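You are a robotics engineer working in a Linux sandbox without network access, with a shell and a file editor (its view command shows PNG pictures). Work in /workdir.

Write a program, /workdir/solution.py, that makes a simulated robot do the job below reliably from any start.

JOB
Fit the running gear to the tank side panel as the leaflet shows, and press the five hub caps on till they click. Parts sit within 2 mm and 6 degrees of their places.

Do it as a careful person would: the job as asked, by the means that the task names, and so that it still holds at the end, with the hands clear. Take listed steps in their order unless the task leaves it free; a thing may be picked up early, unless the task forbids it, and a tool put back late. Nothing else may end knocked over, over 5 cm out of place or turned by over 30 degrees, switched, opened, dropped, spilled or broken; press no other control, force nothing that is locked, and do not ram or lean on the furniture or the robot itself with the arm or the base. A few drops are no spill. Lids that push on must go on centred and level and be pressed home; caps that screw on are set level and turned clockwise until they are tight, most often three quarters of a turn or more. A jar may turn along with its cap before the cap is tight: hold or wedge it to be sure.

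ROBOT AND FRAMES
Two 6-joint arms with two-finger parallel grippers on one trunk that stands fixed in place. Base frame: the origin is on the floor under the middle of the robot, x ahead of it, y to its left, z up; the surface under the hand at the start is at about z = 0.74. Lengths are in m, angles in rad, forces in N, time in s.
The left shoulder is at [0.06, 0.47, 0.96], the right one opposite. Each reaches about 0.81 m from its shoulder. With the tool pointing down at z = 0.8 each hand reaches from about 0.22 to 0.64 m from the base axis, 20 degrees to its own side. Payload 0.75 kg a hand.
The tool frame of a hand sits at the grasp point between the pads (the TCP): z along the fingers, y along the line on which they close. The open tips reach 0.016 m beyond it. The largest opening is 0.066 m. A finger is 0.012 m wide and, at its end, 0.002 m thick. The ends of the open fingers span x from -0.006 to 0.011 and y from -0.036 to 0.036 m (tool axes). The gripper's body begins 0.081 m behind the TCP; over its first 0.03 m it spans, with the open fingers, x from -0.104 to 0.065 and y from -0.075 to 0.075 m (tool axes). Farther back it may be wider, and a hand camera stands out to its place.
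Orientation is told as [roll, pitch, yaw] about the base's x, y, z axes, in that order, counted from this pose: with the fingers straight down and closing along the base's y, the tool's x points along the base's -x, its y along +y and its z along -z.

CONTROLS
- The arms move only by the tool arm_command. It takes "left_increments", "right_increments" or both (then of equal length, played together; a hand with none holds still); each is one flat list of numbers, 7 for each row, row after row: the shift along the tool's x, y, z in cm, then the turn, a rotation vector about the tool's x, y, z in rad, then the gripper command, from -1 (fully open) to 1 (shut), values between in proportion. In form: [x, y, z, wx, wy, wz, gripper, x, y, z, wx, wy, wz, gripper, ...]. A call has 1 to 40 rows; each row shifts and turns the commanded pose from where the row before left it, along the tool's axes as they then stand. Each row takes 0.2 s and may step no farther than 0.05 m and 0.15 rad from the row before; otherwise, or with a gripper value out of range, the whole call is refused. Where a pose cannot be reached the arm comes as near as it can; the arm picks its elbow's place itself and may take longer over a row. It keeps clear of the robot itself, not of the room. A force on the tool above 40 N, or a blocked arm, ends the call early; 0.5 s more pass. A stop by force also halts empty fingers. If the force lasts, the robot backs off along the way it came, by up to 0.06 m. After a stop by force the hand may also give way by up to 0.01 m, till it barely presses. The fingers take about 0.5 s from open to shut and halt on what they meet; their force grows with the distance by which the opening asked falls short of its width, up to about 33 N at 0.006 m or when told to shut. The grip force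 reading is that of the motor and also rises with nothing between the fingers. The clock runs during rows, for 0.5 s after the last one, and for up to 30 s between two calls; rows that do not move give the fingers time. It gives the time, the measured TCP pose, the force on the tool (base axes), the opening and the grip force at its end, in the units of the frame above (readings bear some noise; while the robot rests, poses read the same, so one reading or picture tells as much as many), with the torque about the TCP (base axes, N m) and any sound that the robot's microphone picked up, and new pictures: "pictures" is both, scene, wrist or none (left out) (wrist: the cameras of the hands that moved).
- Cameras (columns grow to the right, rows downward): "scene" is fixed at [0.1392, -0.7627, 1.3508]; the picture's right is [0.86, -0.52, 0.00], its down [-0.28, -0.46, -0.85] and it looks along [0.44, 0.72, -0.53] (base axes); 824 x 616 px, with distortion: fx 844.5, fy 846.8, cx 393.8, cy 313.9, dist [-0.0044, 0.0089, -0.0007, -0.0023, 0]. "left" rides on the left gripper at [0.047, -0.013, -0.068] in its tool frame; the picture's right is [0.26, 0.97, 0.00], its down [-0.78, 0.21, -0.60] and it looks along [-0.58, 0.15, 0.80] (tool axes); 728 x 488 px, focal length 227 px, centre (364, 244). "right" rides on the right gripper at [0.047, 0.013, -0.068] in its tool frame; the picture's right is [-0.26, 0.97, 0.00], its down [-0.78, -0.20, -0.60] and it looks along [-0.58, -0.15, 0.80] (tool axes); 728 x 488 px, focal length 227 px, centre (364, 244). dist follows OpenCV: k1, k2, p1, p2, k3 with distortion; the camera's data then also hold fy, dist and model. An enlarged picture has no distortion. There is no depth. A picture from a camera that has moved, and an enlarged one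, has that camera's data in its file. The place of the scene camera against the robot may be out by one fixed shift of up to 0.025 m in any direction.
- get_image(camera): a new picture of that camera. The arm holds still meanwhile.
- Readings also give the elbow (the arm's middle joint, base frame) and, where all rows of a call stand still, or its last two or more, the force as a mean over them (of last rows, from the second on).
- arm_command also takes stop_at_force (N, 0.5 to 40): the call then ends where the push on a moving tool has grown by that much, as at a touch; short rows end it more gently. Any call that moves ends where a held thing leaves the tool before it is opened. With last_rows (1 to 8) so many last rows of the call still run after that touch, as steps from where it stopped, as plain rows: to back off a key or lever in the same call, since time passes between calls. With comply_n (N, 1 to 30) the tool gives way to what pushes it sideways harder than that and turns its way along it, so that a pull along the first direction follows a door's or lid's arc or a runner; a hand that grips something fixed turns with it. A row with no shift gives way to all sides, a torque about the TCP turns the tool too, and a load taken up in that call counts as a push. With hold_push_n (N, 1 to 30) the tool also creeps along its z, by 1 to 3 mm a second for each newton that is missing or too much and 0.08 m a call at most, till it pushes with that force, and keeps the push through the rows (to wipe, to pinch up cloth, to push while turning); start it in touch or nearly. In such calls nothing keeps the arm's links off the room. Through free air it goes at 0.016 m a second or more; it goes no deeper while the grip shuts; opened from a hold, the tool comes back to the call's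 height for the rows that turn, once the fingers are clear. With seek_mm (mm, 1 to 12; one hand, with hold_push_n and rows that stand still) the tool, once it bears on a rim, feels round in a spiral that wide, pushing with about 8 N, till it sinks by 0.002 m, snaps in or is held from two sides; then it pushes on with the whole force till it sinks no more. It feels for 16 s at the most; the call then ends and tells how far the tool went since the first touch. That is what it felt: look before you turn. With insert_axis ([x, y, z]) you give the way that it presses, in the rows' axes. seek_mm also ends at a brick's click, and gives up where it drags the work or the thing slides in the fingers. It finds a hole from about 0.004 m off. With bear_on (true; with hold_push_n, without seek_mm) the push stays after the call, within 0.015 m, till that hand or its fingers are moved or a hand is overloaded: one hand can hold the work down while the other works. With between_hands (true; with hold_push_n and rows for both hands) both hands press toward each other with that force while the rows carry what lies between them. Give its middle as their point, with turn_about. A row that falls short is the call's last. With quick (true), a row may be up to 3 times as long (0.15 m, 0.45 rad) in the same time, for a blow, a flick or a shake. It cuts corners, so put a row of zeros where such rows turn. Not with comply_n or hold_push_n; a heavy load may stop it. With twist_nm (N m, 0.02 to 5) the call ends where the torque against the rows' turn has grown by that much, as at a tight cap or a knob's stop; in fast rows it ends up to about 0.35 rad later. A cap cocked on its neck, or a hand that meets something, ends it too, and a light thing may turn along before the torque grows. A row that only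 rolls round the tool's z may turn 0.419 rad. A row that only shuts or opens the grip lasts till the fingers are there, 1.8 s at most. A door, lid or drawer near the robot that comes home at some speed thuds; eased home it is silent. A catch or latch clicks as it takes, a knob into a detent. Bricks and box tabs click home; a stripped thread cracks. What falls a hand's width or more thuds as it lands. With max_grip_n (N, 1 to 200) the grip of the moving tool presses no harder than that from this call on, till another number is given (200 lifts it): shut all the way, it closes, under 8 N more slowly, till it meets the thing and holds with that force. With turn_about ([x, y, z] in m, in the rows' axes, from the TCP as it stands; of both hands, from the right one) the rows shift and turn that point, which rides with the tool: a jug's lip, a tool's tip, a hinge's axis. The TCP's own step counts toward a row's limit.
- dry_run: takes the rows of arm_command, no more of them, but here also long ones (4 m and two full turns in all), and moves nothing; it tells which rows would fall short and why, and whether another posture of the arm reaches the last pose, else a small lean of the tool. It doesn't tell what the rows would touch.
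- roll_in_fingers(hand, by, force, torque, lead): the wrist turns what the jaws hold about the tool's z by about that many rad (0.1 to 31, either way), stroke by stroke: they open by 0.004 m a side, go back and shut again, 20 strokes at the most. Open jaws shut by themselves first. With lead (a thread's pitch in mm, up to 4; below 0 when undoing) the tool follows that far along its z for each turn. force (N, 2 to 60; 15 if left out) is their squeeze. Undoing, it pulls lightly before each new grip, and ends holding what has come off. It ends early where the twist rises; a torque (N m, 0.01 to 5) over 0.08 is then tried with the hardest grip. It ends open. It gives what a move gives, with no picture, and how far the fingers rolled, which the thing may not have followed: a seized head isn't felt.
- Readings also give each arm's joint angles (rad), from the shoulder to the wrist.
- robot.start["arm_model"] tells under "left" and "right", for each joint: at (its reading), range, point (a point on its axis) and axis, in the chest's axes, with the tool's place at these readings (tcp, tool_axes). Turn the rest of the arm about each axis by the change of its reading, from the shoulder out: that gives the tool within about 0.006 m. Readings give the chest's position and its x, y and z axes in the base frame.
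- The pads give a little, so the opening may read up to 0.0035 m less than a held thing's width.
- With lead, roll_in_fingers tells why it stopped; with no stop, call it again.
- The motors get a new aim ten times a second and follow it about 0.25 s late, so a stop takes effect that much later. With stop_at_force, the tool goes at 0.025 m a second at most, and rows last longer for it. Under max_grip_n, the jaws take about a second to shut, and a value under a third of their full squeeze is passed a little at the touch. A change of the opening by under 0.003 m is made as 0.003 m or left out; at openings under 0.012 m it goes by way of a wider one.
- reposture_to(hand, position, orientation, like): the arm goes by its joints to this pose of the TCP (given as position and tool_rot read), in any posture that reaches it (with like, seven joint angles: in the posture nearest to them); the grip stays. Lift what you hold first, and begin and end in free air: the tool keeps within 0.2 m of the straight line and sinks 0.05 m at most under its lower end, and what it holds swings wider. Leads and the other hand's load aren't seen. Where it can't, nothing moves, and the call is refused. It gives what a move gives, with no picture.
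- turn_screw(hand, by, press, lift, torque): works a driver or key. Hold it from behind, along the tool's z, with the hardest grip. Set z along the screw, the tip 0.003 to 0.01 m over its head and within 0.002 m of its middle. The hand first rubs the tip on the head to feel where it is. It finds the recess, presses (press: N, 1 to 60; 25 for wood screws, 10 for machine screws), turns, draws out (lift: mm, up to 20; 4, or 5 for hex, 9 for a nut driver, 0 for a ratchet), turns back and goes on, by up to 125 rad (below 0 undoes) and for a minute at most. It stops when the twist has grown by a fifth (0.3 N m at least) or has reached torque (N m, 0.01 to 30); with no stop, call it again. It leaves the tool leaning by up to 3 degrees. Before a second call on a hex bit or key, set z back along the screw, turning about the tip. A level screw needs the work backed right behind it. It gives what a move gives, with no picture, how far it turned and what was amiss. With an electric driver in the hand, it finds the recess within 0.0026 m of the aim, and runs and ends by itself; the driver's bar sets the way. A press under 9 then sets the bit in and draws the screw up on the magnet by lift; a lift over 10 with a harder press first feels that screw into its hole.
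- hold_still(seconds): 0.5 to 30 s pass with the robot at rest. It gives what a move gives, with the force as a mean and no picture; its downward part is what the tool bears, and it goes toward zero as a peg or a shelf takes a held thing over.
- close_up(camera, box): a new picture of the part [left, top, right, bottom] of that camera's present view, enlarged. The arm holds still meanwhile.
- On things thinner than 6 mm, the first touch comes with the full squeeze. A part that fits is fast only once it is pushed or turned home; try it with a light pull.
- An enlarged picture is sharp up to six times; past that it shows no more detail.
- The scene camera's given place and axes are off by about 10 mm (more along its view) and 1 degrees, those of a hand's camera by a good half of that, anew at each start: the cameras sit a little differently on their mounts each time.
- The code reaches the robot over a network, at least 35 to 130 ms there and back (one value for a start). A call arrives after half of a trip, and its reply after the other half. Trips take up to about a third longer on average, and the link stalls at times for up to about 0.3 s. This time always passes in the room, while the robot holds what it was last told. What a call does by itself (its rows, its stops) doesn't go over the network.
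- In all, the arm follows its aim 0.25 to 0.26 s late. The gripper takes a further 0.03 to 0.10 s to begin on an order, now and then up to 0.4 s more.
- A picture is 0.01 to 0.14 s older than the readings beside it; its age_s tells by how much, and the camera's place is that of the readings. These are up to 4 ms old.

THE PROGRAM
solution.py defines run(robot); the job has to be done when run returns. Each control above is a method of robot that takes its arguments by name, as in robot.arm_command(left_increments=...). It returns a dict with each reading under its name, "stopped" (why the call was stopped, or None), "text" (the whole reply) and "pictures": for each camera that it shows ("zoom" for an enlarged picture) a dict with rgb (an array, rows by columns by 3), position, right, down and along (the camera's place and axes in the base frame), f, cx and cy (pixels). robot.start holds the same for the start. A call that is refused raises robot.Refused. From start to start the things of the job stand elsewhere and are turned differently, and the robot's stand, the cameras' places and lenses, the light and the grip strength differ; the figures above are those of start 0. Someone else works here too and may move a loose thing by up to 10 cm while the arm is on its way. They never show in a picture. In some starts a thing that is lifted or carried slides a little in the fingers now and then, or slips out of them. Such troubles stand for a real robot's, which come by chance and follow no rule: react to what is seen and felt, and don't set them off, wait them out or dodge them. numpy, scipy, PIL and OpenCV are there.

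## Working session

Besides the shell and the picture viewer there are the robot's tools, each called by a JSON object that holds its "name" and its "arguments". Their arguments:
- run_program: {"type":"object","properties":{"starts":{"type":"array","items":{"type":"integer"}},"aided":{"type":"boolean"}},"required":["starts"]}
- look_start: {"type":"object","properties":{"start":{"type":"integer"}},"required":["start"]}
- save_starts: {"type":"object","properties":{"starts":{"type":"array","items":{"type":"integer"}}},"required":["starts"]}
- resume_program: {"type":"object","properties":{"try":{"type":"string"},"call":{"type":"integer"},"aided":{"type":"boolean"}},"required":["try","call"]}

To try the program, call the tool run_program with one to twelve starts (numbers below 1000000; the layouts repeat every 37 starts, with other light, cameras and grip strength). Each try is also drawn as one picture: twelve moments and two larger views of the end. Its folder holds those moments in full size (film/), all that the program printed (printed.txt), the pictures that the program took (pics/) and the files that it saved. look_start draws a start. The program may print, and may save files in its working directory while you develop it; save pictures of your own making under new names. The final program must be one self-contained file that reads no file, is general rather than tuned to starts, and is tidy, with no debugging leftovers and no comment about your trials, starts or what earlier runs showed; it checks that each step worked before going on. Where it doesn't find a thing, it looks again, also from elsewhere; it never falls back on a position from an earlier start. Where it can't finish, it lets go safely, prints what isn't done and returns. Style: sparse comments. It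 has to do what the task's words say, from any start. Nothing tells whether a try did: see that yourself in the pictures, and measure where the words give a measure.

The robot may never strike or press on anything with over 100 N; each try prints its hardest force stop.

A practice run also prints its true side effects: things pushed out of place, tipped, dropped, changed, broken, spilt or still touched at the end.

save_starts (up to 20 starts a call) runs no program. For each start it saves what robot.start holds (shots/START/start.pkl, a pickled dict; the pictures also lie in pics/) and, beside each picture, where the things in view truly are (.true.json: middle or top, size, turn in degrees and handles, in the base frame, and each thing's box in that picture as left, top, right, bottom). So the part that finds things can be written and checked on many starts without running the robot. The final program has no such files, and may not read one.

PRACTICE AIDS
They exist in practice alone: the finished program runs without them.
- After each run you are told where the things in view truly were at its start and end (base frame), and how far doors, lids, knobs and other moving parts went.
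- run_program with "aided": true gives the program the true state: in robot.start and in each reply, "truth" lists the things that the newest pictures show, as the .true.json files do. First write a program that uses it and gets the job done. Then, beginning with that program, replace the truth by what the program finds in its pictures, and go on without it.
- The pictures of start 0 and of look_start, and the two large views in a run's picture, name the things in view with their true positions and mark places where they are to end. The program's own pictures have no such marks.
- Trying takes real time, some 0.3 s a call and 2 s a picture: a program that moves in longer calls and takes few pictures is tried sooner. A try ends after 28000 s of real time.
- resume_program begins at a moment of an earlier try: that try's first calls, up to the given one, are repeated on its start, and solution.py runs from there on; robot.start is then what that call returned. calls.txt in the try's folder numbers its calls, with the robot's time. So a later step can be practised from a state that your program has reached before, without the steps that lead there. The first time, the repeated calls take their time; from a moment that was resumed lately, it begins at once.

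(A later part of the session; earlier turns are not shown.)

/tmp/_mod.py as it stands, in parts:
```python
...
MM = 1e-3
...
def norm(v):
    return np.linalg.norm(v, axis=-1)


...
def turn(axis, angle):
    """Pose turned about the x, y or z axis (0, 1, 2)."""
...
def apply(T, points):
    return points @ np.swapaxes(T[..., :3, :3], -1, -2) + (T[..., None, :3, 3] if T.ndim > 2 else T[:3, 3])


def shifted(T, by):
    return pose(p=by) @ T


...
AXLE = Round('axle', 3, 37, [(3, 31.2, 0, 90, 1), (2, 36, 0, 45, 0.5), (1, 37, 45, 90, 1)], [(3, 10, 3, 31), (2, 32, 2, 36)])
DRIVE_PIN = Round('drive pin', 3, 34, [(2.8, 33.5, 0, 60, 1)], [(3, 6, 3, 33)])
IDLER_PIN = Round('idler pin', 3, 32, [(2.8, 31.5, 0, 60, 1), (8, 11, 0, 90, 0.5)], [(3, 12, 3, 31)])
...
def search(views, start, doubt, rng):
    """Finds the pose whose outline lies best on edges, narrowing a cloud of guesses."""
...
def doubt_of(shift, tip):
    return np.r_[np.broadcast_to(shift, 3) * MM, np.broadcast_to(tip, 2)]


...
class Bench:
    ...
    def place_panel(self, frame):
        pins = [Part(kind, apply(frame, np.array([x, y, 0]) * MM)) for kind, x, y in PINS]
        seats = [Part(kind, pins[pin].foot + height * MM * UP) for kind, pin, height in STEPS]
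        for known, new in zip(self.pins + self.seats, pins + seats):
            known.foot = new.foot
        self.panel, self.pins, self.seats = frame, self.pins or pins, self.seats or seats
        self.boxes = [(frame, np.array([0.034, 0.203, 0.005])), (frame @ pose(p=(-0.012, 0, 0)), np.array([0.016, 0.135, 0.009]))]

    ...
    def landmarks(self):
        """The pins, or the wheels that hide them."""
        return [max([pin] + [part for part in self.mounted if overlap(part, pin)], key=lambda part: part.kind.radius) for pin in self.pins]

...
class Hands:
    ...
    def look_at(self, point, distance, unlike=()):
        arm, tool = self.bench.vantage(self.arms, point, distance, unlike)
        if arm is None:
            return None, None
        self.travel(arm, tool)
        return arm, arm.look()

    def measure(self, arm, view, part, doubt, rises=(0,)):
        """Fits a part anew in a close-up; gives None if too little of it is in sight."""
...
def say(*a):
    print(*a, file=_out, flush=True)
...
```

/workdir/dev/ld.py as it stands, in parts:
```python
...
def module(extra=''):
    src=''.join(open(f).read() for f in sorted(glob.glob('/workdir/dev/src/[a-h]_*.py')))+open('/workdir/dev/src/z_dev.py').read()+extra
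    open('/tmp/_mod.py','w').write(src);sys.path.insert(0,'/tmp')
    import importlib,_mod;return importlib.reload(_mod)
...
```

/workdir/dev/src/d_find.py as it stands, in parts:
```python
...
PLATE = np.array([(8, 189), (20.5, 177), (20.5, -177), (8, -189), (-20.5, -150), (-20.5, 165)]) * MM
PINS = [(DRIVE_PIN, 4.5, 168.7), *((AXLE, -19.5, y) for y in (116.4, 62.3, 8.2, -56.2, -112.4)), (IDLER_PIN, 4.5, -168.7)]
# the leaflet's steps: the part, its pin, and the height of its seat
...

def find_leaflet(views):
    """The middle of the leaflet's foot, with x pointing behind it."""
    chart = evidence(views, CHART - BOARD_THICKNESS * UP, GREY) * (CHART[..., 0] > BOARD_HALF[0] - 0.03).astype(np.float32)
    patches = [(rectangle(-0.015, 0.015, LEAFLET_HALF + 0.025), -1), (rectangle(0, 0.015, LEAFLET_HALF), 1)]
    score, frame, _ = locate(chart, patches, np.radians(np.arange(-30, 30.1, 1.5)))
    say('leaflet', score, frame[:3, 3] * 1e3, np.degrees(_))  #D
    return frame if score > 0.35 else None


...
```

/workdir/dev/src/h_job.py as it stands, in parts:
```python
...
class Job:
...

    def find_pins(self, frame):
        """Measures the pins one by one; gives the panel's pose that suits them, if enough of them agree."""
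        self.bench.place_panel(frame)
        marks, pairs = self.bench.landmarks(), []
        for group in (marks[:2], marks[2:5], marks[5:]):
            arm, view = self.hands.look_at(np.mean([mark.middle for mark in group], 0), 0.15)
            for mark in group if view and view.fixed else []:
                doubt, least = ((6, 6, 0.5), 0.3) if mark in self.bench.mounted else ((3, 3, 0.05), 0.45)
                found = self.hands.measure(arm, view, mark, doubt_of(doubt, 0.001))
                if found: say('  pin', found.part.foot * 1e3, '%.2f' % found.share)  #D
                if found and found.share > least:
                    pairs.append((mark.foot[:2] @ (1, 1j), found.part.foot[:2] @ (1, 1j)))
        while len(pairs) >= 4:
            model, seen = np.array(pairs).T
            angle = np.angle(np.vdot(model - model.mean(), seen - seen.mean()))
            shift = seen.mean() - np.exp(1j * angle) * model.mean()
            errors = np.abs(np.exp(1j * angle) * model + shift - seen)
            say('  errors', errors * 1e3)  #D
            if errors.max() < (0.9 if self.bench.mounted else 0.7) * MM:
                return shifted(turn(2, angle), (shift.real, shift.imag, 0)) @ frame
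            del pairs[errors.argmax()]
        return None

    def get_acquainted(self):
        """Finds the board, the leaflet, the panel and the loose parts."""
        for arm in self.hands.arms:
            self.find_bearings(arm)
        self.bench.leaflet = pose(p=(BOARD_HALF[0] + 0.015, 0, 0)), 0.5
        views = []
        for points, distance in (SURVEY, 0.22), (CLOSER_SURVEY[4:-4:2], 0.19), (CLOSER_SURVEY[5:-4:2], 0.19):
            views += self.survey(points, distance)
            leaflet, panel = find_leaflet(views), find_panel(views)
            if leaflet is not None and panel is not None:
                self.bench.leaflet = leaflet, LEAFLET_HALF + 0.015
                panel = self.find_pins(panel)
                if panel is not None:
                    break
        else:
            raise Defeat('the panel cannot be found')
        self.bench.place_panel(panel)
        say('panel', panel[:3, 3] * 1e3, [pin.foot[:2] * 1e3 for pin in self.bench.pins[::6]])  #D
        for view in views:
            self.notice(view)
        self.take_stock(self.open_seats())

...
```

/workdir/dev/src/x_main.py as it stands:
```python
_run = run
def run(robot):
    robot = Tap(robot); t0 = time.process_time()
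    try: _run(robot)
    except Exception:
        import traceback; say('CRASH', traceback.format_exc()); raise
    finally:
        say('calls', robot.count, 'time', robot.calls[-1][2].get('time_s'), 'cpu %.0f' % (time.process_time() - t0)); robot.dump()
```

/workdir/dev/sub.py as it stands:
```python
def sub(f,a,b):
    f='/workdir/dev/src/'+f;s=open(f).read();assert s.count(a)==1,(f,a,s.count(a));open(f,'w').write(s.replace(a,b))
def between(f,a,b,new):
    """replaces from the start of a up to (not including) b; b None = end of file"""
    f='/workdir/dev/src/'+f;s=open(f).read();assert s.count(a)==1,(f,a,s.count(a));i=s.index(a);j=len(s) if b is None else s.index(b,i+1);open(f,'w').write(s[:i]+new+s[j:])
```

View /tmp/m.png

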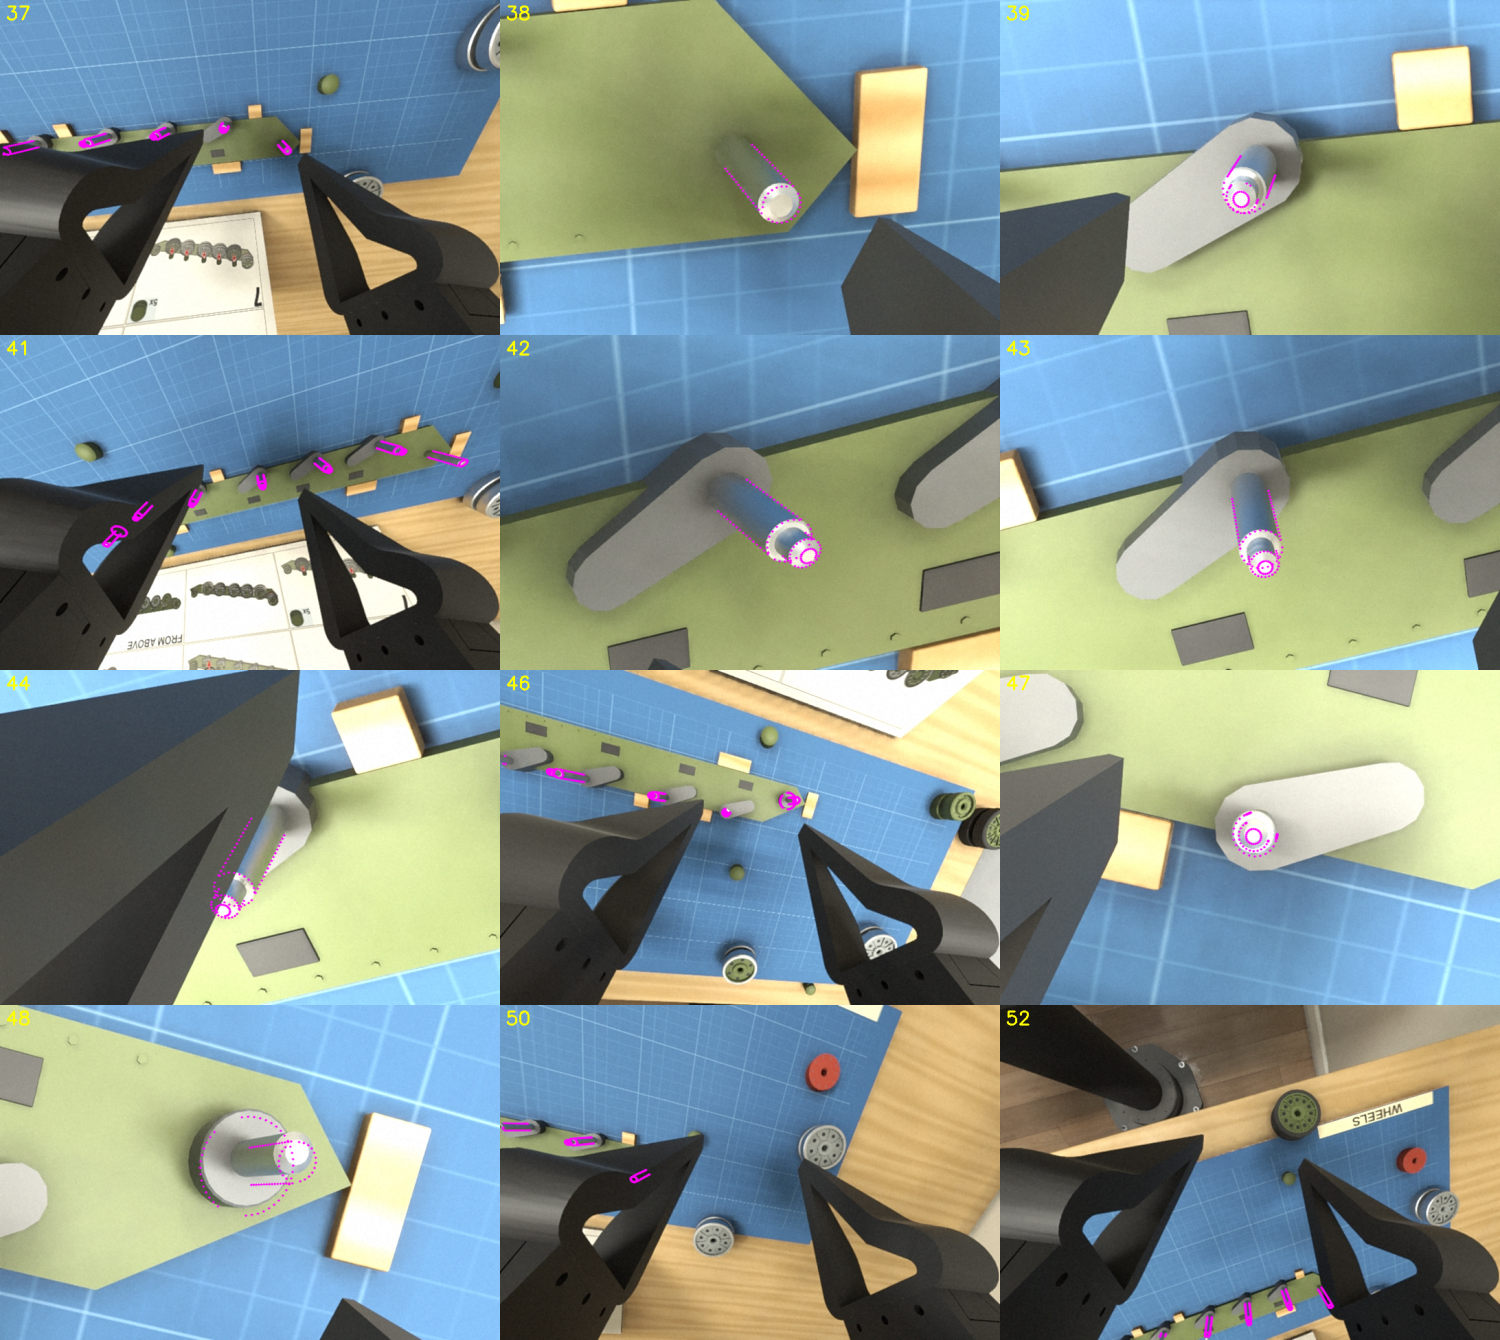

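```bash
cd /workdir/dev; cat > t63.py <<'EOF'
import glob,re,numpy as np
np.set_printoptions(suppress=True,precision=2,linewidth=160)
M=np.array([(4.5,168.7),(-19.5,116.4),(-19.5,62.3),(-19.5,8.2),(-19.5,-56.2),(-19.5,-112.4),(4.5,-168.7)])@(1,1j)
res=[[] for _ in M];span=[];first=[]
for r in sorted(glob.glob('/workdir/runs/0[23]*_*/log.txt')):
    L=open(r).read().split('\nexamined')[0]
    blocks=L.split('\nleaflet')[1:]
    if not blocks: continue
    first.append(len(blocks))
    P=[(complex(*map(float,a.split()[:2])),float(s)) for a,s in re.findall(r'  pin \[(.*?)\] (\S+)',blocks[0])]
    got={}
    for p,s in P:
        i=np.abs(M+76-p).argmin()
        if s>.55: got[i]=p
    if len(got)<5: continue
    I=list(got);m=M[I];z=np.array([got[i] for i in I])
    a=np.angle(np.vdot(m-m.mean(),z-z.mean()));e=(z-z.mean())*np.exp(-1j*a)-(m-m.mean())
    if np.abs(e).max()>2: print('outlier',r,e);continue
    for i,x in zip(I,e): res[i].append(x)
    if 0 in got and 6 in got: span.append((abs(got[0]-got[6]),int(r.split('start')[1].split('/')[0])))
for i,x in enumerate(res):
    x=np.array(x);print(i,len(x),'mean %.2f %.2f'%(x.real.mean(),x.imag.mean()),'sd %.2f %.2f'%(x.real.std(),x.imag.std()))
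span.sort();print(np.array([s for s,_ in span]));print([n for _,n in span][:10]);print(np.bincount(first))
EOF
python3 t63.py
```

```text
0 67 mean -0.04 -0.34 sd 0.18 0.15
1 78 mean 0.04 -0.07 sd 0.13 0.12
2 49 mean 0.10 -0.05 sd 0.12 0.12
3 74 mean 0.02 -0.19 sd 0.12 0.12
4 46 mean -0.12 -0.06 sd 0.16 0.16
5 78 mean -0.16 0.26 sd 0.14 0.11
6 53 mean 0.21 0.53 sd 0.13 0.15
[335.65 335.87 336.04 336.04 336.12 336.29 336.29 336.31 336.31 336.32 336.32 336.34 336.36 336.38 336.45 336.47 336.48 336.49 336.5  336.5  336.51 336.51
 336.54 336.54 336.54 336.55 336.56 336.57 336.57 336.58 336.58 336.58 336.59 336.59 336.59 336.61 336.63 336.67 336.74 336.74 336.76 336.77 336.78 337.29]
[142, 105, 116, 87, 129, 99, 104, 166, 118, 94]
[ 0 90  1  1]
```

```bash
cd /workdir/dev; cat > /tmp/e4.py <<'EOF'
import sys; sys.path.insert(0,'/workdir/dev')
from sub import *
sub('d_find.py', "PINS = [(DRIVE_PIN, 4.5, 168.7), *((AXLE, -19.5, y) for y in (116.4, 62.3, 8.2, -56.2, -112.4)), (IDLER_PIN, 4.5, -168.7)]",
 "PINS = [(DRIVE_PIN, 4.5, 168.3), *((AXLE, -19.5, y) for y in (116.3, 62.2, 8.0, -56.2, -112.2)), (IDLER_PIN, 4.7, -168.2)]")
sub('d_find.py', '''def find_leaflet(views):''', '''def align(pairs, leeway):
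    """The level move that takes at least four expected points to where they were seen, leaving out stray sightings."""
    pairs = [(a[:2] @ (1, 1j), b[:2] @ (1, 1j)) for a, b in pairs]
    while len({expected for expected, _ in pairs}) >= 4:
        expected, seen = np.array(pairs).T
        angle = np.angle(np.vdot(expected - expected.mean(), seen - seen.mean()))
        shift = seen.mean() - np.exp(1j * angle) * expected.mean()
        errors = np.abs(np.exp(1j * angle) * expected + shift - seen)
        say('  errors', errors * 1e3)  #D
        if errors.max() < leeway:
            return shifted(turn(2, angle), (shift.real, shift.imag, 0))
        del pairs[errors.argmax()]
    return None


def find_leaflet(views):''')
between('h_job.py', '    def find_pins(self, frame):', '    def get_acquainted', '''    def find_pins(self, frame):
        """Measures the pins one by one, from several sides if need be; gives the panel's pose if enough of them agree."""
        self.bench.place_panel(frame)
        marks, pairs = self.bench.landmarks(), []
        groups = (marks[:2], []), (marks[2:5], []), (marks[5:], [])
        for leeway in (0.9, 0.9, 1.2) if self.bench.mounted else (0.6, 0.7, 1.0):
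            for group, views in groups:
                arm, view = self.hands.look_at(np.mean([mark.middle for mark in group], 0), 0.15, views)
                views += [view] if view else []
                for mark in group if view and view.fixed else []:
                    doubt, least = ((6, 6, 0.5), 0.3) if mark in self.bench.mounted else ((3, 3, 0.05), 0.5)
                    found = self.hands.measure(arm, view, mark, doubt_of(doubt, 0.001))
                    if found: say('  pin', found.part.foot * 1e3, '%.2f' % found.share)  #D
                    if found and found.share > least:
                        pairs.append((mark.foot, found.part.foot))
            correction = align(pairs, leeway * MM)
            if correction is not None:
                return correction @ frame
        return None

''')
EOF
python3 /tmp/e4.py; ./build.sh x_main.py; python3 lint.py
cat > t64.py <<'EOF'
from ld import *
import re
S=module()
S.say=lambda *a:None
M=np.array([(x,y,0) for _,x,y in S.PINS])*1e-3
ok=[];worst=[];ls=[];ps=[];bs=[]
for r in sorted(glob.glob('/workdir/runs/0[23]*_*/log.txt')):
    T=open(r).read();L=T.split('\nexamined')[0];blocks=L.split('\nleaflet')[1:]
    if not blocks: continue
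    ls.append(float(blocks[0].split()[0]));ps.append(float(re.search(r'\npanel (\S+)',blocks[0])[1]))
    P=[(np.array([float(x) for x in a.split()])*1e-3,float(s)) for a,s in re.findall(r'  pin \[(.*?)\] (\S+)',blocks[0])]
    pairs=[(M[S.norm(M+(.076,0,0)-p).argmin()],p) for p,s in P if s>.5]
    A=S.align(pairs,.6e-3);ok.append(A is not None)
    if A is None: print(r,len(pairs))
    else: worst.append(max(S.norm(S.apply(A,a)-b) for a,b in pairs)*1e3)
print(sum(ok),len(ok),np.sort(worst)[-12:],np.median(worst));print('leaflet',np.sort(ls)[:6],'panel',np.sort(ps)[:6])
EOF
python3 t64.py; grep -B32 -A14 "push home" ../runs/035_start175/log.txt | cut -c1-150 | tail -32; grep -B8 -A8 "SETBACK the hand" ../runs/035_start182/log.txt | cut -c1-170
```

```text
undefined self top
once: ['__getattr__']
lines 1901 longest 140
/workdir/runs/031_start130/log.txt 3
91 92 [0.43 0.44 0.46 0.46 0.51 0.56 0.58 0.59 0.77 0.88 1.22 1.7 ] 0.2443012481647529
leaflet [0.65 0.66 0.69 0.7  0.71 0.71] panel [0.66 0.66 0.66 0.66 0.68 0.68]
  in [ 0.97  0.6  -1.66]
  kept 0.082 0.43
  load [4.66 0.32 8.06] [12.    0.51] share 0.63  w 14.8 at [  54.48 -113.07   35.86] tilt 3.3 # 721
  in [-1.81 -0.78 -1.14]
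  kept 0.095 0.51
  load [4.6  0.28 8.19] [12.04  0.61] share 0.51  w 14.8 at [  55.4  -112.09   35.65] tilt 0.2 # 724
  in [-0.89  0.2  -1.35]
  kept 0.103 0.53
  load [4.64 0.29 8.23] [12.29  0.24] share 0.53  w 14.8 at [  55.43 -112.02   35.16] tilt 0.4 # 727
  in [-0.86  0.27 -1.84]
  kept 0.087 0.47
  load [ 4.56 -0.08  8.98] [15.33  0.77] share 0.61  w 14.8 at [  56.41 -111.79   33.49] tilt 3.1 # 730
  in [ 0.12  0.5  -3.51]
  unlead [-3.  0.  0.  0.  2.  0.] [ -1.82   3.1    7.16  -5.47 -23.62   3.59] [-1.88  2.17  0.9  -1.51  0.06 -0.1 ]
  press 14 # 730
  press 19 # 731
  SEATED hub cap [0.05 0.91 1.64] tilt 0.1 0.73 # 736
push home hub cap [0.05 0.91 1.64] [0.75 1.02 0.95 0.01 0.86 0.07]
  poke [-0.77 -1.37 24.84] # 738
  poke [-2.19 -0.9  10.58] # 740
  poke [-1.26  0.45  3.42] # 742
  poke [ 0.03 -0.55  2.18] # 744
  unlead [ 0.    0.   11.06  0.    2.    0.  ] [-0.94 -3.65  5.42  2.23 -9.02 -0.31] [-1.88  2.19  0.95 -1.24  0.32 -0.13]
  press 14 # 745
  heard snap # 746
  SEATED hub cap [-0.32 -0.16 -0.  ] tilt 0.3 0.52 # 751
  SEATED hub cap [0.74 0.84 0.91] tilt 1.9 0.46 # 752
  SEATED hub cap [0.45 0.31 0.43] tilt 0.4 0.84 # 756
  SEATED hub cap [0.67 0.11 0.24] tilt 0.4 0.94 # 759
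  SEATED hub cap [0.56 0.24 0.21] tilt 0.9 0.93 # 762
  SEATED hub cap [0.6  0.39 0.36] tilt 0.8 0.94 # 766
  SEATED hub cap [ 0.14 -0.69  0.15] tilt 0.4 0.61 # 769
  load [ 1.9  -0.14 12.67] [ 3.96 -0.16] share 0.75  w 33.1 at [ 79.86 169.77  34.84] tilt 0.3 # 189
  over [-0.02  0.52  0.84]
  load [ 1.93 -0.13 12.62] [ 3.98 -0.13] share 0.77  w 33.1 at [ 79.79 169.39  26.64] tilt 0.3 # 192
  in [-0.08  0.13 -7.36]
  SEATED final drive cover [-0.21 -0.18  0.48] tilt 0.3 0.87 # 197
pick drive wheel [-156.3    36.46    7.64] [-0.35  0.02  0.94] left cost 1.6 pitch 4 skew 0.00 [-1.31  1.01  1.2   0.6   0.87 -1.51] # 197
  seen [ 0.12 -0.02  0.92] share 0.96 tool off [-12.27  -3.1   56.71] # 200
STOPPED left None ["left hand out of reach, approached as far as the arm can: row 3 (row 3: the arm would meet the robot's body; short by 0.005 m and 0.0 rad)"] # 201
SETBACK the hand was stopped [-0.16  0.04  0.01]
    rubber (0,) 0.036 0.29 tilt 4
    drive  (0,) 0.176 0.89 tilt 21
    idler  (0,) 0.067 0.36 tilt 6
examined drive wheel [-156.28   36.64    8.2 ] [-0.36 -0.    0.93] 0.89 # 210
pick drive wheel [-156.28   36.64    8.2 ] [-0.36 -0.    0.93] left cost 1.8 pitch 27 skew -0.00 [-1.11  1.01  1.13 -0.13  0.91  1.79] # 210
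  seen [ 0.12 -0.    0.75] share 0.81 tool off [-6.58  0.1  51.96] # 213
  seen [0.07 0.06 0.81] share 0.81 tool off [-4.91  0.31 16.91] # 216
  seen [-0.05  0.04  0.67] share 0.80 tool off [-5.7   1.05  6.39] # 219
```

{"name": "run_program", "arguments": {"starts": [179,186,187,188,189,190,191,192,193,194,195,196]}}

```text
start 179: the program ran to its end; ended at 828 s after 676 calls; force stops 0; side effects: none; picture: runs/036_start179/film.png
truly, at the start (base frame, m): rubber-tyred road wheel middle [0.596, -0.237, 0.751], turned -175.0 degrees; steel-rimmed road wheel middle [0.492, 0.555, 0.759], turned 160.0 degrees; steel-rimmed road wheel middle [0.416, -0.129, 0.759], turned -158.0 degrees; steel-rimmed road wheel middle [0.632, 0.456, 0.759], turned -96.0 degrees; rubber-tyred road wheel middle [0.318, 0.386, 0.756], turned 164.0 degrees; final drive cover middle [0.417, 0.532, 0.753], turned -116.0 degrees; drive wheel middle [0.372, 0.037, 0.758], turned -180.0 degrees; small idler wheel middle [0.605, -0.159, 0.758], turned 102.0 degrees; hub cap middle [0.516, 0.413, 0.754], turned 87.0 degrees; hub cap middle [0.48, 0.064, 0.754], turned -49.0 degrees; hub cap middle [0.388, 0.363, 0.754], turned -38.0 degrees; hub cap middle [0.325, -0.076, 0.746], turned 112.0 degrees; hub cap middle [0.617, 0.064, 0.754], turned 57.0 degrees; wheels project board middle [0.485, 0.2, 0.746], turned -90.0 degrees; tank side panel middle [0.557, 0.2, 0.766], turned -90.0 degrees; wheels leaflet middle [0.756, 0.133, 0.873], turned -90.0 degrees
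truly, at the end (base frame, m): rubber-tyred road wheel middle [0.541, 0.089, 0.768], turned -150.0 degrees; steel-rimmed road wheel middle [0.541, 0.263, 0.768], turned 76.0 degrees; steel-rimmed road wheel middle [0.541, 0.145, 0.768], turned 162.0 degrees; steel-rimmed road wheel middle [0.541, 0.209, 0.768], turned -161.0 degrees; rubber-tyred road wheel middle [0.541, 0.317, 0.768], turned 99.0 degrees; drive wheel middle [0.565, 0.369, 0.772], turned -139.0 degrees; small idler wheel middle [0.565, 0.033, 0.769], turned 76.0 degrees; hub cap middle [0.541, 0.317, 0.786], turned 82.0 degrees; hub cap middle [0.541, 0.145, 0.786], turned -44.0 degrees; hub cap middle [0.541, 0.263, 0.786], turned -37.0 degrees; hub cap middle [0.541, 0.089, 0.786], turned 70.0 degrees; hub cap middle [0.541, 0.209, 0.786], turned 34.0 degrees; wheels project board middle [0.485, 0.2, 0.746], turned -90.0 degrees; duster middle [0.581, -0.462, 0.756], its own corners [[0.523, -0.526, 0.741], [0.483, -0.454, 0.743], [0.668, -0.443, 0.741], [0.647, -0.531, 0.741]], 27% lying open; tank side panel middle [0.557, 0.201, 0.766], turned -90.0 degrees
Setback: something is in the way of the fingers
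All parts are fitted and the caps are pressed home.

start 186: the program ran to its end; ended at 891 s after 704 calls; force stops 0; side effects: none; picture: runs/036_start186/film.png
truly, at the start (base frame, m): rubber-tyred road wheel middle [0.508, -0.349, 0.759], turned 111.0 degrees; steel-rimmed road wheel middle [0.407, 0.06, 0.759], turned 47.0 degrees; steel-rimmed road wheel middle [0.645, -0.284, 0.757], turned 42.0 degrees; steel-rimmed road wheel middle [0.51, 0.295, 0.759], turned 110.0 degrees; rubber-tyred road wheel middle [0.428, 0.149, 0.759], turned 127.0 degrees; final drive cover middle [0.437, 0.368, 0.753], turned 62.0 degrees; drive wheel middle [0.485, -0.04, 0.758], turned -80.0 degrees; small idler wheel middle [0.426, -0.365, 0.758], turned -61.0 degrees; hub cap middle [0.605, 0.312, 0.754], turned 177.0 degrees; hub cap middle [0.376, -0.246, 0.754], turned -47.0 degrees; hub cap middle [0.308, 0.094, 0.746], turned -98.0 degrees; hub cap middle [0.436, 0.226, 0.754], turned -175.0 degrees; hub cap middle [0.438, -0.063, 0.754], turned -56.0 degrees; wheels project board middle [0.485, 0.0, 0.746], turned -90.0 degrees; tank side panel middle [0.557, 0.0, 0.766], turned -90.0 degrees
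truly, at the end (base frame, m): rubber-tyred road wheel middle [0.542, -0.112, 0.768], turned 174.0 degrees; steel-rimmed road wheel middle [0.541, 0.008, 0.768], turned 57.0 degrees; steel-rimmed road wheel middle [0.541, -0.056, 0.768], turned 122.0 degrees; steel-rimmed road wheel middle [0.541, 0.062, 0.768], turned 114.0 degrees; rubber-tyred road wheel middle [0.541, 0.116, 0.768], turned 96.0 degrees; final drive cover middle [0.564, 0.168, 0.757], turned 47.0 degrees; drive wheel middle [0.564, 0.168, 0.772], turned -61.0 degrees; small idler wheel middle [0.566, -0.168, 0.769], turned -43.0 degrees; hub cap middle [0.541, 0.116, 0.786], turned 157.0 degrees; hub cap middle [0.541, -0.112, 0.786], turned -25.0 degrees; hub cap middle [0.541, 0.008, 0.786], turned 171.0 degrees; hub cap middle [0.541, 0.062, 0.786], turned -123.0 degrees; hub cap middle [0.541, -0.056, 0.786], turned -56.0 degrees
All parts are fitted and the caps are pressed home.

start 187: the program ran to its end; ended at 832 s after 655 calls; force stops 0; side effects: none; picture: runs/036_start187/film.png
truly, at the start (base frame, m): rubber-tyred road wheel middle [0.428, -0.243, 0.759], turned 28.0 degrees; steel-rimmed road wheel middle [0.613, 0.296, 0.759], turned 65.0 degrees; steel-rimmed road wheel middle [0.465, -0.33, 0.759], turned -168.0 degrees; steel-rimmed road wheel middle [0.368, 0.022, 0.759], turned 168.0 degrees; rubber-tyred road wheel middle [0.323, 0.112, 0.756], turned 83.0 degrees; final drive cover middle [0.519, 0.38, 0.753], turned -170.0 degrees; drive wheel middle [0.326, -0.14, 0.756], turned 166.0 degrees; small idler wheel middle [0.548, -0.344, 0.758], turned -105.0 degrees; hub cap middle [0.484, 0.209, 0.754], turned -85.0 degrees; hub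 cap middle [0.496, 0.011, 0.754], turned -88.0 degrees; hub cap middle [0.488, -0.032, 0.754], turned 61.0 degrees; hub cap middle [0.388, 0.222, 0.754], turned 117.0 degrees; hub cap middle [0.464, 0.164, 0.754], turned -162.0 degrees; wheels project board middle [0.485, 0.0, 0.746], turned -90.0 degrees; tank side panel middle [0.557, 0.0, 0.766], turned -90.0 degrees
truly, at the end (base frame, m): rubber-tyred road wheel middle [0.542, -0.113, 0.768], turned 63.0 degrees; steel-rimmed road wheel middle [0.541, 0.062, 0.768], turned 15.0 degrees; steel-rimmed road wheel middle [0.541, -0.057, 0.768], turned -167.0 degrees; steel-rimmed road wheel middle [0.541, 0.008, 0.768], turned -162.0 degrees; rubber-tyred road wheel middle [0.541, 0.116, 0.768], turned 161.0 degrees; final drive cover middle [0.565, 0.167, 0.757], turned 165.0 degrees; drive wheel middle [0.565, 0.167, 0.772], turned -147.0 degrees; small idler wheel middle [0.567, -0.169, 0.769], turned -98.0 degrees; hub cap middle [0.541, 0.062, 0.786], turned -97.0 degrees; hub cap middle [0.541, -0.056, 0.786], turned -153.0 degrees; hub cap middle [0.541, -0.112, 0.786], turned 48.0 degrees; hub cap middle [0.541, 0.116, 0.786], turned 121.0 degrees; hub cap middle [0.541, 0.008, 0.786], turned -117.0 degrees
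All parts are fitted and the caps are pressed home.

start 188: the program ran to its end; ended at 813 s after 642 calls; force stops 0; side effects: none; picture: runs/036_start188/film.png
truly, at the start (base frame, m): rubber-tyred road wheel middle [0.466, -0.382, 0.759], turned -159.0 degrees; steel-rimmed road wheel middle [0.578, 0.042, 0.759], turned 94.0 degrees; steel-rimmed road wheel middle [0.42, -0.31, 0.759], turned -90.0 degrees; steel-rimmed road wheel middle [0.541, 0.313, 0.759], turned -116.0 degrees; rubber-tyred road wheel middle [0.556, 0.195, 0.759], turned 114.0 degrees; final drive cover middle [0.396, 0.097, 0.753], turned -65.0 degrees; drive wheel middle [0.333, -0.284, 0.758], turned 90.0 degrees; small idler wheel middle [0.386, -0.5, 0.75], turned -102.0 degrees; hub cap middle [0.41, -0.19, 0.754], turned -175.0 degrees; hub cap middle [0.435, -0.154, 0.754], turned -144.0 degrees; hub cap middle [0.273, -0.148, 0.746], turned -153.0 degrees; hub cap middle [0.451, -0.255, 0.754], turned -170.0 degrees; hub cap middle [0.566, -0.027, 0.754], turned 41.0 degrees; wheels project board middle [0.435, -0.05, 0.746], turned -90.0 degrees; tank side panel middle [0.507, -0.05, 0.766], turned -90.0 degrees; wheels leaflet middle [0.759, -0.025, 0.873], turned -88.0 degrees
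truly, at the end (base frame, m): rubber-tyred road wheel middle [0.491, -0.162, 0.768], turned -94.0 degrees; steel-rimmed road wheel middle [0.492, -0.042, 0.768], turned 54.0 degrees; steel-rimmed road wheel middle [0.492, -0.106, 0.768], turned -46.0 degrees; steel-rimmed road wheel middle [0.492, 0.012, 0.768], turned -126.0 degrees; rubber-tyred road wheel middle [0.491, 0.066, 0.768], turned 74.0 degrees; final drive cover middle [0.515, 0.118, 0.757], turned -55.0 degrees; drive wheel middle [0.516, 0.118, 0.772], turned 132.0 degrees; small idler wheel middle [0.517, -0.218, 0.769], turned -72.0 degrees; hub cap middle [0.492, -0.106, 0.786], turned -172.0 degrees; hub cap middle [0.492, -0.042, 0.786], turned -137.0 degrees; hub cap middle [0.492, 0.012, 0.786], turned 86.0 degrees; hub cap middle [0.492, -0.162, 0.786], turned -159.0 degrees; hub cap middle [0.492, 0.066, 0.786], turned 55.0 degrees
All parts are fitted and the caps are pressed home.

start 189: the program ran to its end; ended at 783 s after 639 calls; force stops 0; side effects: none; picture: runs/036_start189/film.png
truly, at the start (base frame, m): rubber-tyred road wheel middle [0.396, -0.4, 0.759], turned 167.0 degrees; steel-rimmed road wheel middle [0.408, -0.064, 0.759], turned 135.0 degrees; steel-rimmed road wheel middle [0.401, -0.495, 0.751], turned -88.0 degrees; steel-rimmed road wheel middle [0.476, 0.357, 0.757], turned -134.0 degrees; rubber-tyred road wheel middle [0.441, 0.23, 0.759], turned -178.0 degrees; final drive cover middle [0.345, 0.228, 0.753], turned 162.0 degrees; drive wheel middle [0.31, -0.163, 0.758], turned 68.0 degrees; small idler wheel middle [0.537, -0.458, 0.755], turned 114.0 degrees; hub cap middle [0.288, 0.102, 0.754], turned 21.0 degrees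; hub cap middle [0.577, -0.014, 0.754], turned -4.0 degrees; hub cap middle [0.327, 0.095, 0.754], turned -21.0 degrees; hub cap middle [0.275, -0.08, 0.746], turned -122.0 degrees; hub cap middle [0.573, 0.026, 0.754], turned -35.0 degrees; wheels project board middle [0.435, -0.05, 0.746], turned -90.0 degrees; tank side panel middle [0.507, -0.05, 0.766], turned -90.0 degrees
truly, at the end (base frame, m): rubber-tyred road wheel middle [0.491, -0.163, 0.768], turned -134.0 degrees; steel-rimmed road wheel middle [0.491, -0.042, 0.768], turned 153.0 degrees; steel-rimmed road wheel middle [0.491, -0.106, 0.768], turned -10.0 degrees; steel-rimmed road wheel middle [0.491, 0.012, 0.768], turned 87.0 degrees; rubber-tyred road wheel middle [0.491, 0.066, 0.768], turned 143.0 degrees; final drive cover middle [0.515, 0.118, 0.757], turned 161.0 degrees; drive wheel middle [0.516, 0.118, 0.772], turned 62.0 degrees; small idler wheel middle [0.516, -0.218, 0.769], turned -148.0 degrees; hub cap middle [0.491, 0.066, 0.786], turned -25.0 degrees; hub cap middle [0.491, -0.106, 0.786], turned 24.0 degrees; hub cap middle [0.491, 0.012, 0.786], turned -43.0 degrees; hub cap middle [0.491, -0.162, 0.786], turned -85.0 degrees; hub cap middle [0.491, -0.042, 0.786], turned -46.0 degrees
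All parts are fitted and the caps are pressed home.

start 190: the program ran to its end; ended at 951 s after 721 calls; force stops 0; side effects: none; picture: runs/036_start190/film.png
truly, at the start (base frame, m): rubber-tyred road wheel middle [0.43, -0.504, 0.751], turned 161.0 degrees; steel-rimmed road wheel middle [0.378, -0.002, 0.759], turned 123.0 degrees; steel-rimmed road wheel middle [0.551, -0.403, 0.759], turned 144.0 degrees; steel-rimmed road wheel middle [0.316, 0.117, 0.759], turned 54.0 degrees; rubber-tyred road wheel middle [0.506, 0.328, 0.759], turned 43.0 degrees; final drive cover middle [0.574, 0.209, 0.753], turned -3.0 degrees; drive wheel middle [0.446, -0.133, 0.758], turned -80.0 degrees; small idler wheel middle [0.464, -0.296, 0.758], turned -38.0 degrees; hub cap middle [0.593, -0.1, 0.749], turned 122.0 degrees; hub cap middle [0.463, 0.174, 0.754], turned 84.0 degrees; hub cap middle [0.347, 0.246, 0.754], turned -32.0 degrees; hub cap middle [0.429, -0.077, 0.754], turned -171.0 degrees; hub cap middle [0.609, -0.162, 0.746], turned -171.0 degrees; wheels project board middle [0.435, -0.05, 0.746], turned -90.0 degrees; tank side panel middle [0.507, -0.05, 0.766], turned -90.0 degrees
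truly, at the end (base frame, m): rubber-tyred road wheel middle [0.492, -0.162, 0.768], turned -126.0 degrees; steel-rimmed road wheel middle [0.492, -0.042, 0.768], turned 139.0 degrees; steel-rimmed road wheel middle [0.492, -0.106, 0.768], turned -174.0 degrees; steel-rimmed road wheel middle [0.492, 0.012, 0.768], turned 38.0 degrees; rubber-tyred road wheel middle [0.492, 0.066, 0.768], turned -13.0 degrees; final drive cover middle [0.516, 0.118, 0.757], turned -21.0 degrees; drive wheel middle [0.516, 0.118, 0.772], turned -129.0 degrees; small idler wheel middle [0.517, -0.218, 0.769], turned -29.0 degrees; hub cap middle [0.491, -0.106, 0.786], turned 63.0 degrees; hub cap middle [0.491, 0.012, 0.786], turned 78.0 degrees; hub cap middle [0.491, 0.066, 0.786], turned -34.0 degrees; hub cap middle [0.491, -0.042, 0.786], turned -177.0 degrees; hub cap middle [0.492, -0.162, 0.786], turned -108.0 degrees
Setback: the part has slid in the fingers
All parts are fitted and the caps are pressed home.

start 191: the program ran to its end; ended at 848 s after 616 calls; force stops 0; side effects: none; picture: runs/036_start191/film.png
truly, at the start (base frame, m): rubber-tyred road wheel middle [0.656, -0.205, 0.759], turned -13.0 degrees; steel-rimmed road wheel middle [0.49, 0.127, 0.759], turned -108.0 degrees; steel-rimmed road wheel middle [0.476, -0.265, 0.759], turned -115.0 degrees; steel-rimmed road wheel middle [0.393, 0.342, 0.759], turned -99.0 degrees; rubber-tyred road wheel middle [0.651, 0.432, 0.759], turned 175.0 degrees; final drive cover middle [0.501, 0.437, 0.753], turned -19.0 degrees; drive wheel middle [0.387, -0.051, 0.758], turned -160.0 degrees; small idler wheel middle [0.605, -0.12, 0.758], turned -83.0 degrees; hub cap middle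 [0.676, 0.369, 0.754], turned 33.0 degrees; hub cap middle [0.557, 0.376, 0.754], turned 110.0 degrees; hub cap middle [0.464, 0.053, 0.754], turned 139.0 degrees; hub cap middle [0.546, 0.011, 0.754], turned 52.0 degrees; hub cap middle [0.427, 0.078, 0.754], turned 164.0 degrees; wheels project board middle [0.535, 0.1, 0.746], turned -90.0 degrees; tank side panel middle [0.607, 0.1, 0.766], turned -90.0 degrees
truly, at the end (base frame, m): rubber-tyred road wheel middle [0.591, -0.012, 0.768], turned 17.0 degrees; steel-rimmed road wheel middle [0.591, 0.108, 0.768], turned -131.0 degrees; steel-rimmed road wheel middle [0.591, 0.044, 0.768], turned -110.0 degrees; steel-rimmed road wheel middle [0.591, 0.162, 0.768], turned 24.0 degrees; rubber-tyred road wheel middle [0.591, 0.216, 0.768], turned 111.0 degrees; final drive cover middle [0.615, 0.268, 0.757], turned -32.0 degrees; drive wheel middle [0.615, 0.268, 0.772], turned -122.0 degrees; small idler wheel middle [0.616, -0.068, 0.769], turned -106.0 degrees; hub cap middle [0.591, 0.162, 0.786], turned 10.0 degrees; hub cap middle [0.591, 0.216, 0.786], turned 90.0 degrees; hub cap middle [0.591, 0.044, 0.786], turned -178.0 degrees; hub cap middle [0.591, -0.012, 0.786], turned 61.0 degrees; hub cap middle [0.591, 0.108, 0.786], turned -142.0 degrees
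All parts are fitted and the caps are pressed home.

start 192: the program ran to its end; ended at 863 s after 657 calls; force stops 0; side effects: none; picture: runs/036_start192/film.png
truly, at the start (base frame, m): rubber-tyred road wheel middle [0.413, -0.284, 0.759], turned -7.0 degrees; steel-rimmed road wheel middle [0.436, 0.155, 0.759], turned 12.0 degrees; steel-rimmed road wheel middle [0.405, -0.368, 0.759], turned -66.0 degrees; steel-rimmed road wheel middle [0.598, 0.268, 0.756], turned -3.0 degrees; rubber-tyred road wheel middle [0.331, 0.01, 0.759], turned -136.0 degrees; final drive cover middle [0.513, 0.405, 0.751], turned 33.0 degrees; drive wheel middle [0.573, -0.17, 0.758], turned -30.0 degrees; small idler wheel middle [0.518, -0.251, 0.758], turned 62.0 degrees; hub cap middle [0.346, -0.083, 0.754], turned -146.0 degrees; hub cap middle [0.39, 0.317, 0.754], turned 156.0 degrees; hub cap middle [0.457, -0.002, 0.754], turned 116.0 degrees; hub cap middle [0.38, -0.145, 0.754], turned -96.0 degrees; hub cap middle [0.418, 0.094, 0.754], turned 1.0 degrees; wheels project board middle [0.435, 0.0, 0.746], turned -90.0 degrees; tank side panel middle [0.507, 0.0, 0.766], turned -90.0 degrees
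truly, at the end (base frame, m): rubber-tyred road wheel middle [0.491, -0.112, 0.768], turned 35.0 degrees; steel-rimmed road wheel middle [0.492, 0.008, 0.768], turned 37.0 degrees; steel-rimmed road wheel middle [0.492, -0.056, 0.768], turned 63.0 degrees; steel-rimmed road wheel middle [0.492, 0.062, 0.768], turned -73.0 degrees; rubber-tyred road wheel middle [0.492, 0.116, 0.768], turned -144.0 degrees; final drive cover middle [0.516, 0.168, 0.757], turned -72.0 degrees; drive wheel middle [0.515, 0.168, 0.772], turned 27.0 degrees; small idler wheel middle [0.516, -0.168, 0.769], turned 75.0 degrees; hub cap middle [0.491, -0.056, 0.786], turned -154.0 degrees; hub cap middle [0.491, 0.116, 0.786], turned 147.0 degrees; hub cap middle [0.491, 0.008, 0.786], turned 131.0 degrees; hub cap middle [0.492, -0.112, 0.786], turned -100.0 degrees; hub cap middle [0.491, 0.062, 0.786], turned 8.0 degrees
All parts are fitted and the caps are pressed home.

start 193: the program ran to its end; ended at 1049 s after 766 calls; force stops 0; side effects: none; picture: runs/036_start193/film.png
truly, at the start (base frame, m): rubber-tyred road wheel middle [0.491, -0.4, 0.751], turned -19.0 degrees; steel-rimmed road wheel middle [0.489, 0.167, 0.759], turned -81.0 degrees; steel-rimmed road wheel middle [0.54, -0.2, 0.759], turned -133.0 degrees; steel-rimmed road wheel middle [0.426, 0.34, 0.759], turned -109.0 degrees; rubber-tyred road wheel middle [0.318, 0.232, 0.756], turned -154.0 degrees; final drive cover middle [0.618, 0.219, 0.753], turned -80.0 degrees; drive wheel middle [0.459, -0.031, 0.758], turned 49.0 degrees; small idler wheel middle [0.489, -0.281, 0.758], turned -35.0 degrees; hub cap middle [0.306, -0.158, 0.746], turned 26.0 degrees; hub cap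 middle [0.535, 0.311, 0.754], turned -89.0 degrees; hub cap middle [0.401, 0.139, 0.754], turned -100.0 degrees; hub cap middle [0.611, 0.027, 0.754], turned 122.0 degrees; hub cap middle [0.612, 0.071, 0.754], turned -19.0 degrees; wheels project board middle [0.485, 0.05, 0.746], turned -90.0 degrees; tank side panel middle [0.557, 0.05, 0.766], turned -90.0 degrees
truly, at the end (base frame, m): rubber-tyred road wheel middle [0.541, -0.063, 0.768], turned 100.0 degrees; steel-rimmed road wheel middle [0.541, 0.057, 0.768], turned -115.0 degrees; steel-rimmed road wheel middle [0.541, -0.006, 0.768], turned -54.0 degrees; steel-rimmed road wheel middle [0.541, 0.112, 0.768], turned 131.0 degrees; rubber-tyred road wheel middle [0.541, 0.165, 0.768], turned 96.0 degrees; final drive cover middle [0.565, 0.217, 0.757], turned -84.0 degrees; drive wheel middle [0.565, 0.218, 0.772], turned 78.0 degrees; small idler wheel middle [0.566, -0.119, 0.769], turned -21.0 degrees; hub cap middle [0.541, -0.062, 0.786], turned -135.0 degrees; hub cap middle [0.541, 0.166, 0.786], turned -99.0 degrees; hub cap middle [0.541, 0.112, 0.786], turned -102.0 degrees; hub cap middle [0.541, -0.006, 0.786], turned 126.0 degrees; hub cap middle [0.541, 0.058, 0.786], turned -38.0 degrees
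All parts are fitted and the caps are pressed home.

start 194: the program ran to its end; ended at 958 s after 718 calls; force stops 0; side effects: none; picture: runs/036_start194/film.png
truly, at the start (base frame, m): rubber-tyred road wheel middle [0.497, -0.456, 0.758], turned -97.0 degrees; steel-rimmed road wheel middle [0.431, 0.159, 0.759], turned -51.0 degrees; steel-rimmed road wheel middle [0.5, -0.288, 0.759], turned 10.0 degrees; steel-rimmed road wheel middle [0.495, 0.252, 0.759], turned -47.0 degrees; rubber-tyred road wheel middle [0.681, 0.252, 0.759], turned 88.0 degrees; drive wheel middle [0.418, -0.229, 0.758], turned 144.0 degrees; small idler wheel middle [0.663, -0.283, 0.758], turned 42.0 degrees; hub cap middle [0.522, -0.114, 0.754], turned 135.0 degrees; hub cap middle [0.407, -0.034, 0.754], turned -22.0 degrees; hub cap middle [0.546, 0.04, 0.754], turned -59.0 degrees; hub cap middle [0.674, -0.121, 0.754], turned -159.0 degrees; hub cap middle [0.522, -0.015, 0.754], turned -60.0 degrees; wheels project board middle [0.535, -0.05, 0.746], turned -90.0 degrees; tank side panel middle [0.607, -0.05, 0.766], turned -90.0 degrees
truly, at the end (base frame, m): rubber-tyred road wheel middle [0.591, -0.163, 0.768], turned 42.0 degrees; steel-rimmed road wheel middle [0.591, -0.042, 0.768], turned -40.0 degrees; steel-rimmed road wheel middle [0.591, -0.107, 0.768], turned 108.0 degrees; steel-rimmed road wheel middle [0.591, 0.012, 0.768], turned -160.0 degrees; rubber-tyred road wheel middle [0.591, 0.066, 0.768], turned 114.0 degrees; drive wheel middle [0.615, 0.117, 0.772], turned -166.0 degrees; small idler wheel middle [0.616, -0.219, 0.769], turned 45.0 degrees; hub cap middle [0.591, -0.107, 0.786], turned 134.0 degrees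; hub cap middle [0.591, -0.043, 0.786], turned 8.0 degrees; hub cap middle [0.591, 0.065, 0.786], turned -63.0 degrees; hub cap middle [0.591, -0.163, 0.786], turned -73.0 degrees; hub cap middle [0.591, 0.011, 0.786], turned -52.0 degrees
Setback: the part has slid in the fingers
All parts are fitted and the caps are pressed home.

start 195: the program ran to its end; ended at 911 s after 717 calls; force stops 0; side effects: none; picture: runs/036_start195/film.png
truly, at the start (base frame, m): rubber-tyred road wheel middle [0.561, -0.349, 0.759], turned 165.0 degrees; steel-rimmed road wheel middle [0.492, 0.338, 0.759], turned 160.0 degrees; steel-rimmed road wheel middle [0.648, -0.348, 0.756], turned -113.0 degrees; steel-rimmed road wheel middle [0.423, 0.195, 0.759], turned 25.0 degrees; rubber-tyred road wheel middle [0.629, 0.023, 0.759], turned 86.0 degrees; final drive cover middle [0.326, 0.051, 0.75], turned -31.0 degrees; drive wheel middle [0.462, -0.158, 0.758], turned 4.0 degrees; small idler wheel middle [0.462, -0.405, 0.758], turned -146.0 degrees; hub cap middle [0.426, 0.135, 0.754], turned 48.0 degrees; hub cap middle [0.417, 0.041, 0.754], turned 94.0 degrees; hub cap middle [0.35, -0.051, 0.754], turned -144.0 degrees; hub cap middle [0.323, -0.188, 0.746], turned -6.0 degrees; hub cap middle [0.468, -0.234, 0.754], turned -151.0 degrees; wheels project board middle [0.485, -0.05, 0.746], turned -90.0 degrees; tank side panel middle [0.557, -0.05, 0.766], turned -90.0 degrees
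truly, at the end (base frame, m): rubber-tyred road wheel middle [0.542, -0.163, 0.768], turned -148.0 degrees; steel-rimmed road wheel middle [0.541, 0.011, 0.768], turned 51.0 degrees; steel-rimmed road wheel middle [0.542, -0.107, 0.768], turned -45.0 degrees; steel-rimmed road wheel middle [0.542, -0.043, 0.768], turned -93.0 degrees; rubber-tyred road wheel middle [0.542, 0.065, 0.768], turned 121.0 degrees; final drive cover middle [0.565, 0.117, 0.757], turned 120.0 degrees; drive wheel middle [0.565, 0.117, 0.772], turned 34.0 degrees; small idler wheel middle [0.567, -0.219, 0.769], turned -127.0 degrees; hub cap middle [0.541, 0.065, 0.786], turned 51.0 degrees; hub cap middle [0.541, 0.011, 0.786], turned 64.0 degrees; hub cap middle [0.541, -0.043, 0.786], turned 160.0 degrees; hub cap middle [0.541, -0.107, 0.786], turned 35.0 degrees; hub cap middle [0.541, -0.163, 0.786], turned -147.0 degrees
All parts are fitted and the caps are pressed home.

start 196: the program ran to its end; ended at 873 s after 685 calls; force stops 0; side effects: none; picture: runs/036_start196/film.png
truly, at the start (base frame, m): rubber-tyred road wheel middle [0.492, -0.336, 0.759], turned -15.0 degrees; steel-rimmed road wheel middle [0.668, 0.33, 0.759], turned -38.0 degrees; steel-rimmed road wheel middle [0.494, -0.252, 0.759], turned -164.0 degrees; steel-rimmed road wheel middle [0.381, 0.173, 0.758], turned -115.0 degrees; rubber-tyred road wheel middle [0.408, 0.264, 0.759], turned 112.0 degrees; final drive cover middle [0.553, 0.287, 0.753], turned 76.0 degrees; drive wheel middle [0.482, 0.118, 0.758], turned 25.0 degrees; small idler wheel middle [0.627, -0.222, 0.758], turned -13.0 degrees; hub cap middle [0.534, 0.11, 0.754], turned -104.0 degrees;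 hub cap middle [0.513, 0.01, 0.754], turned 155.0 degrees; hub cap middle [0.584, 0.343, 0.754], turned 117.0 degrees; hub cap middle [0.664, -0.14, 0.754], turned -42.0 degrees; hub cap middle [0.52, 0.18, 0.754], turned -89.0 degrees; wheels project board middle [0.535, 0.05, 0.746], turned -90.0 degrees; tank side panel middle [0.607, 0.05, 0.766], turned -90.0 degrees
truly, at the end (base frame, m): rubber-tyred road wheel middle [0.591, -0.062, 0.768], turned 164.0 degrees; steel-rimmed road wheel middle [0.591, 0.112, 0.768], turned -92.0 degrees; steel-rimmed road wheel middle [0.591, -0.007, 0.768], turned 135.0 degrees; steel-rimmed road wheel middle [0.591, 0.058, 0.768], turned 10.0 degrees; rubber-tyred road wheel middle [0.591, 0.166, 0.768], turned 73.0 degrees; final drive cover middle [0.615, 0.217, 0.757], turned 72.0 degrees; drive wheel middle [0.615, 0.218, 0.772], turned 39.0 degrees; small idler wheel middle [0.615, -0.118, 0.769], turned -10.0 degrees; hub cap middle [0.591, 0.058, 0.786], turned -73.0 degrees; hub cap middle [0.591, -0.006, 0.786], turned 178.0 degrees; hub cap middle [0.591, 0.166, 0.786], turned 98.0 degrees; hub cap middle [0.591, -0.062, 0.786], turned -63.0 degrees; hub cap middle [0.591, 0.112, 0.786], turned -93.0 degrees
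Setback: something is in the way of the fingers
All parts are fitted and the caps are pressed home.
```

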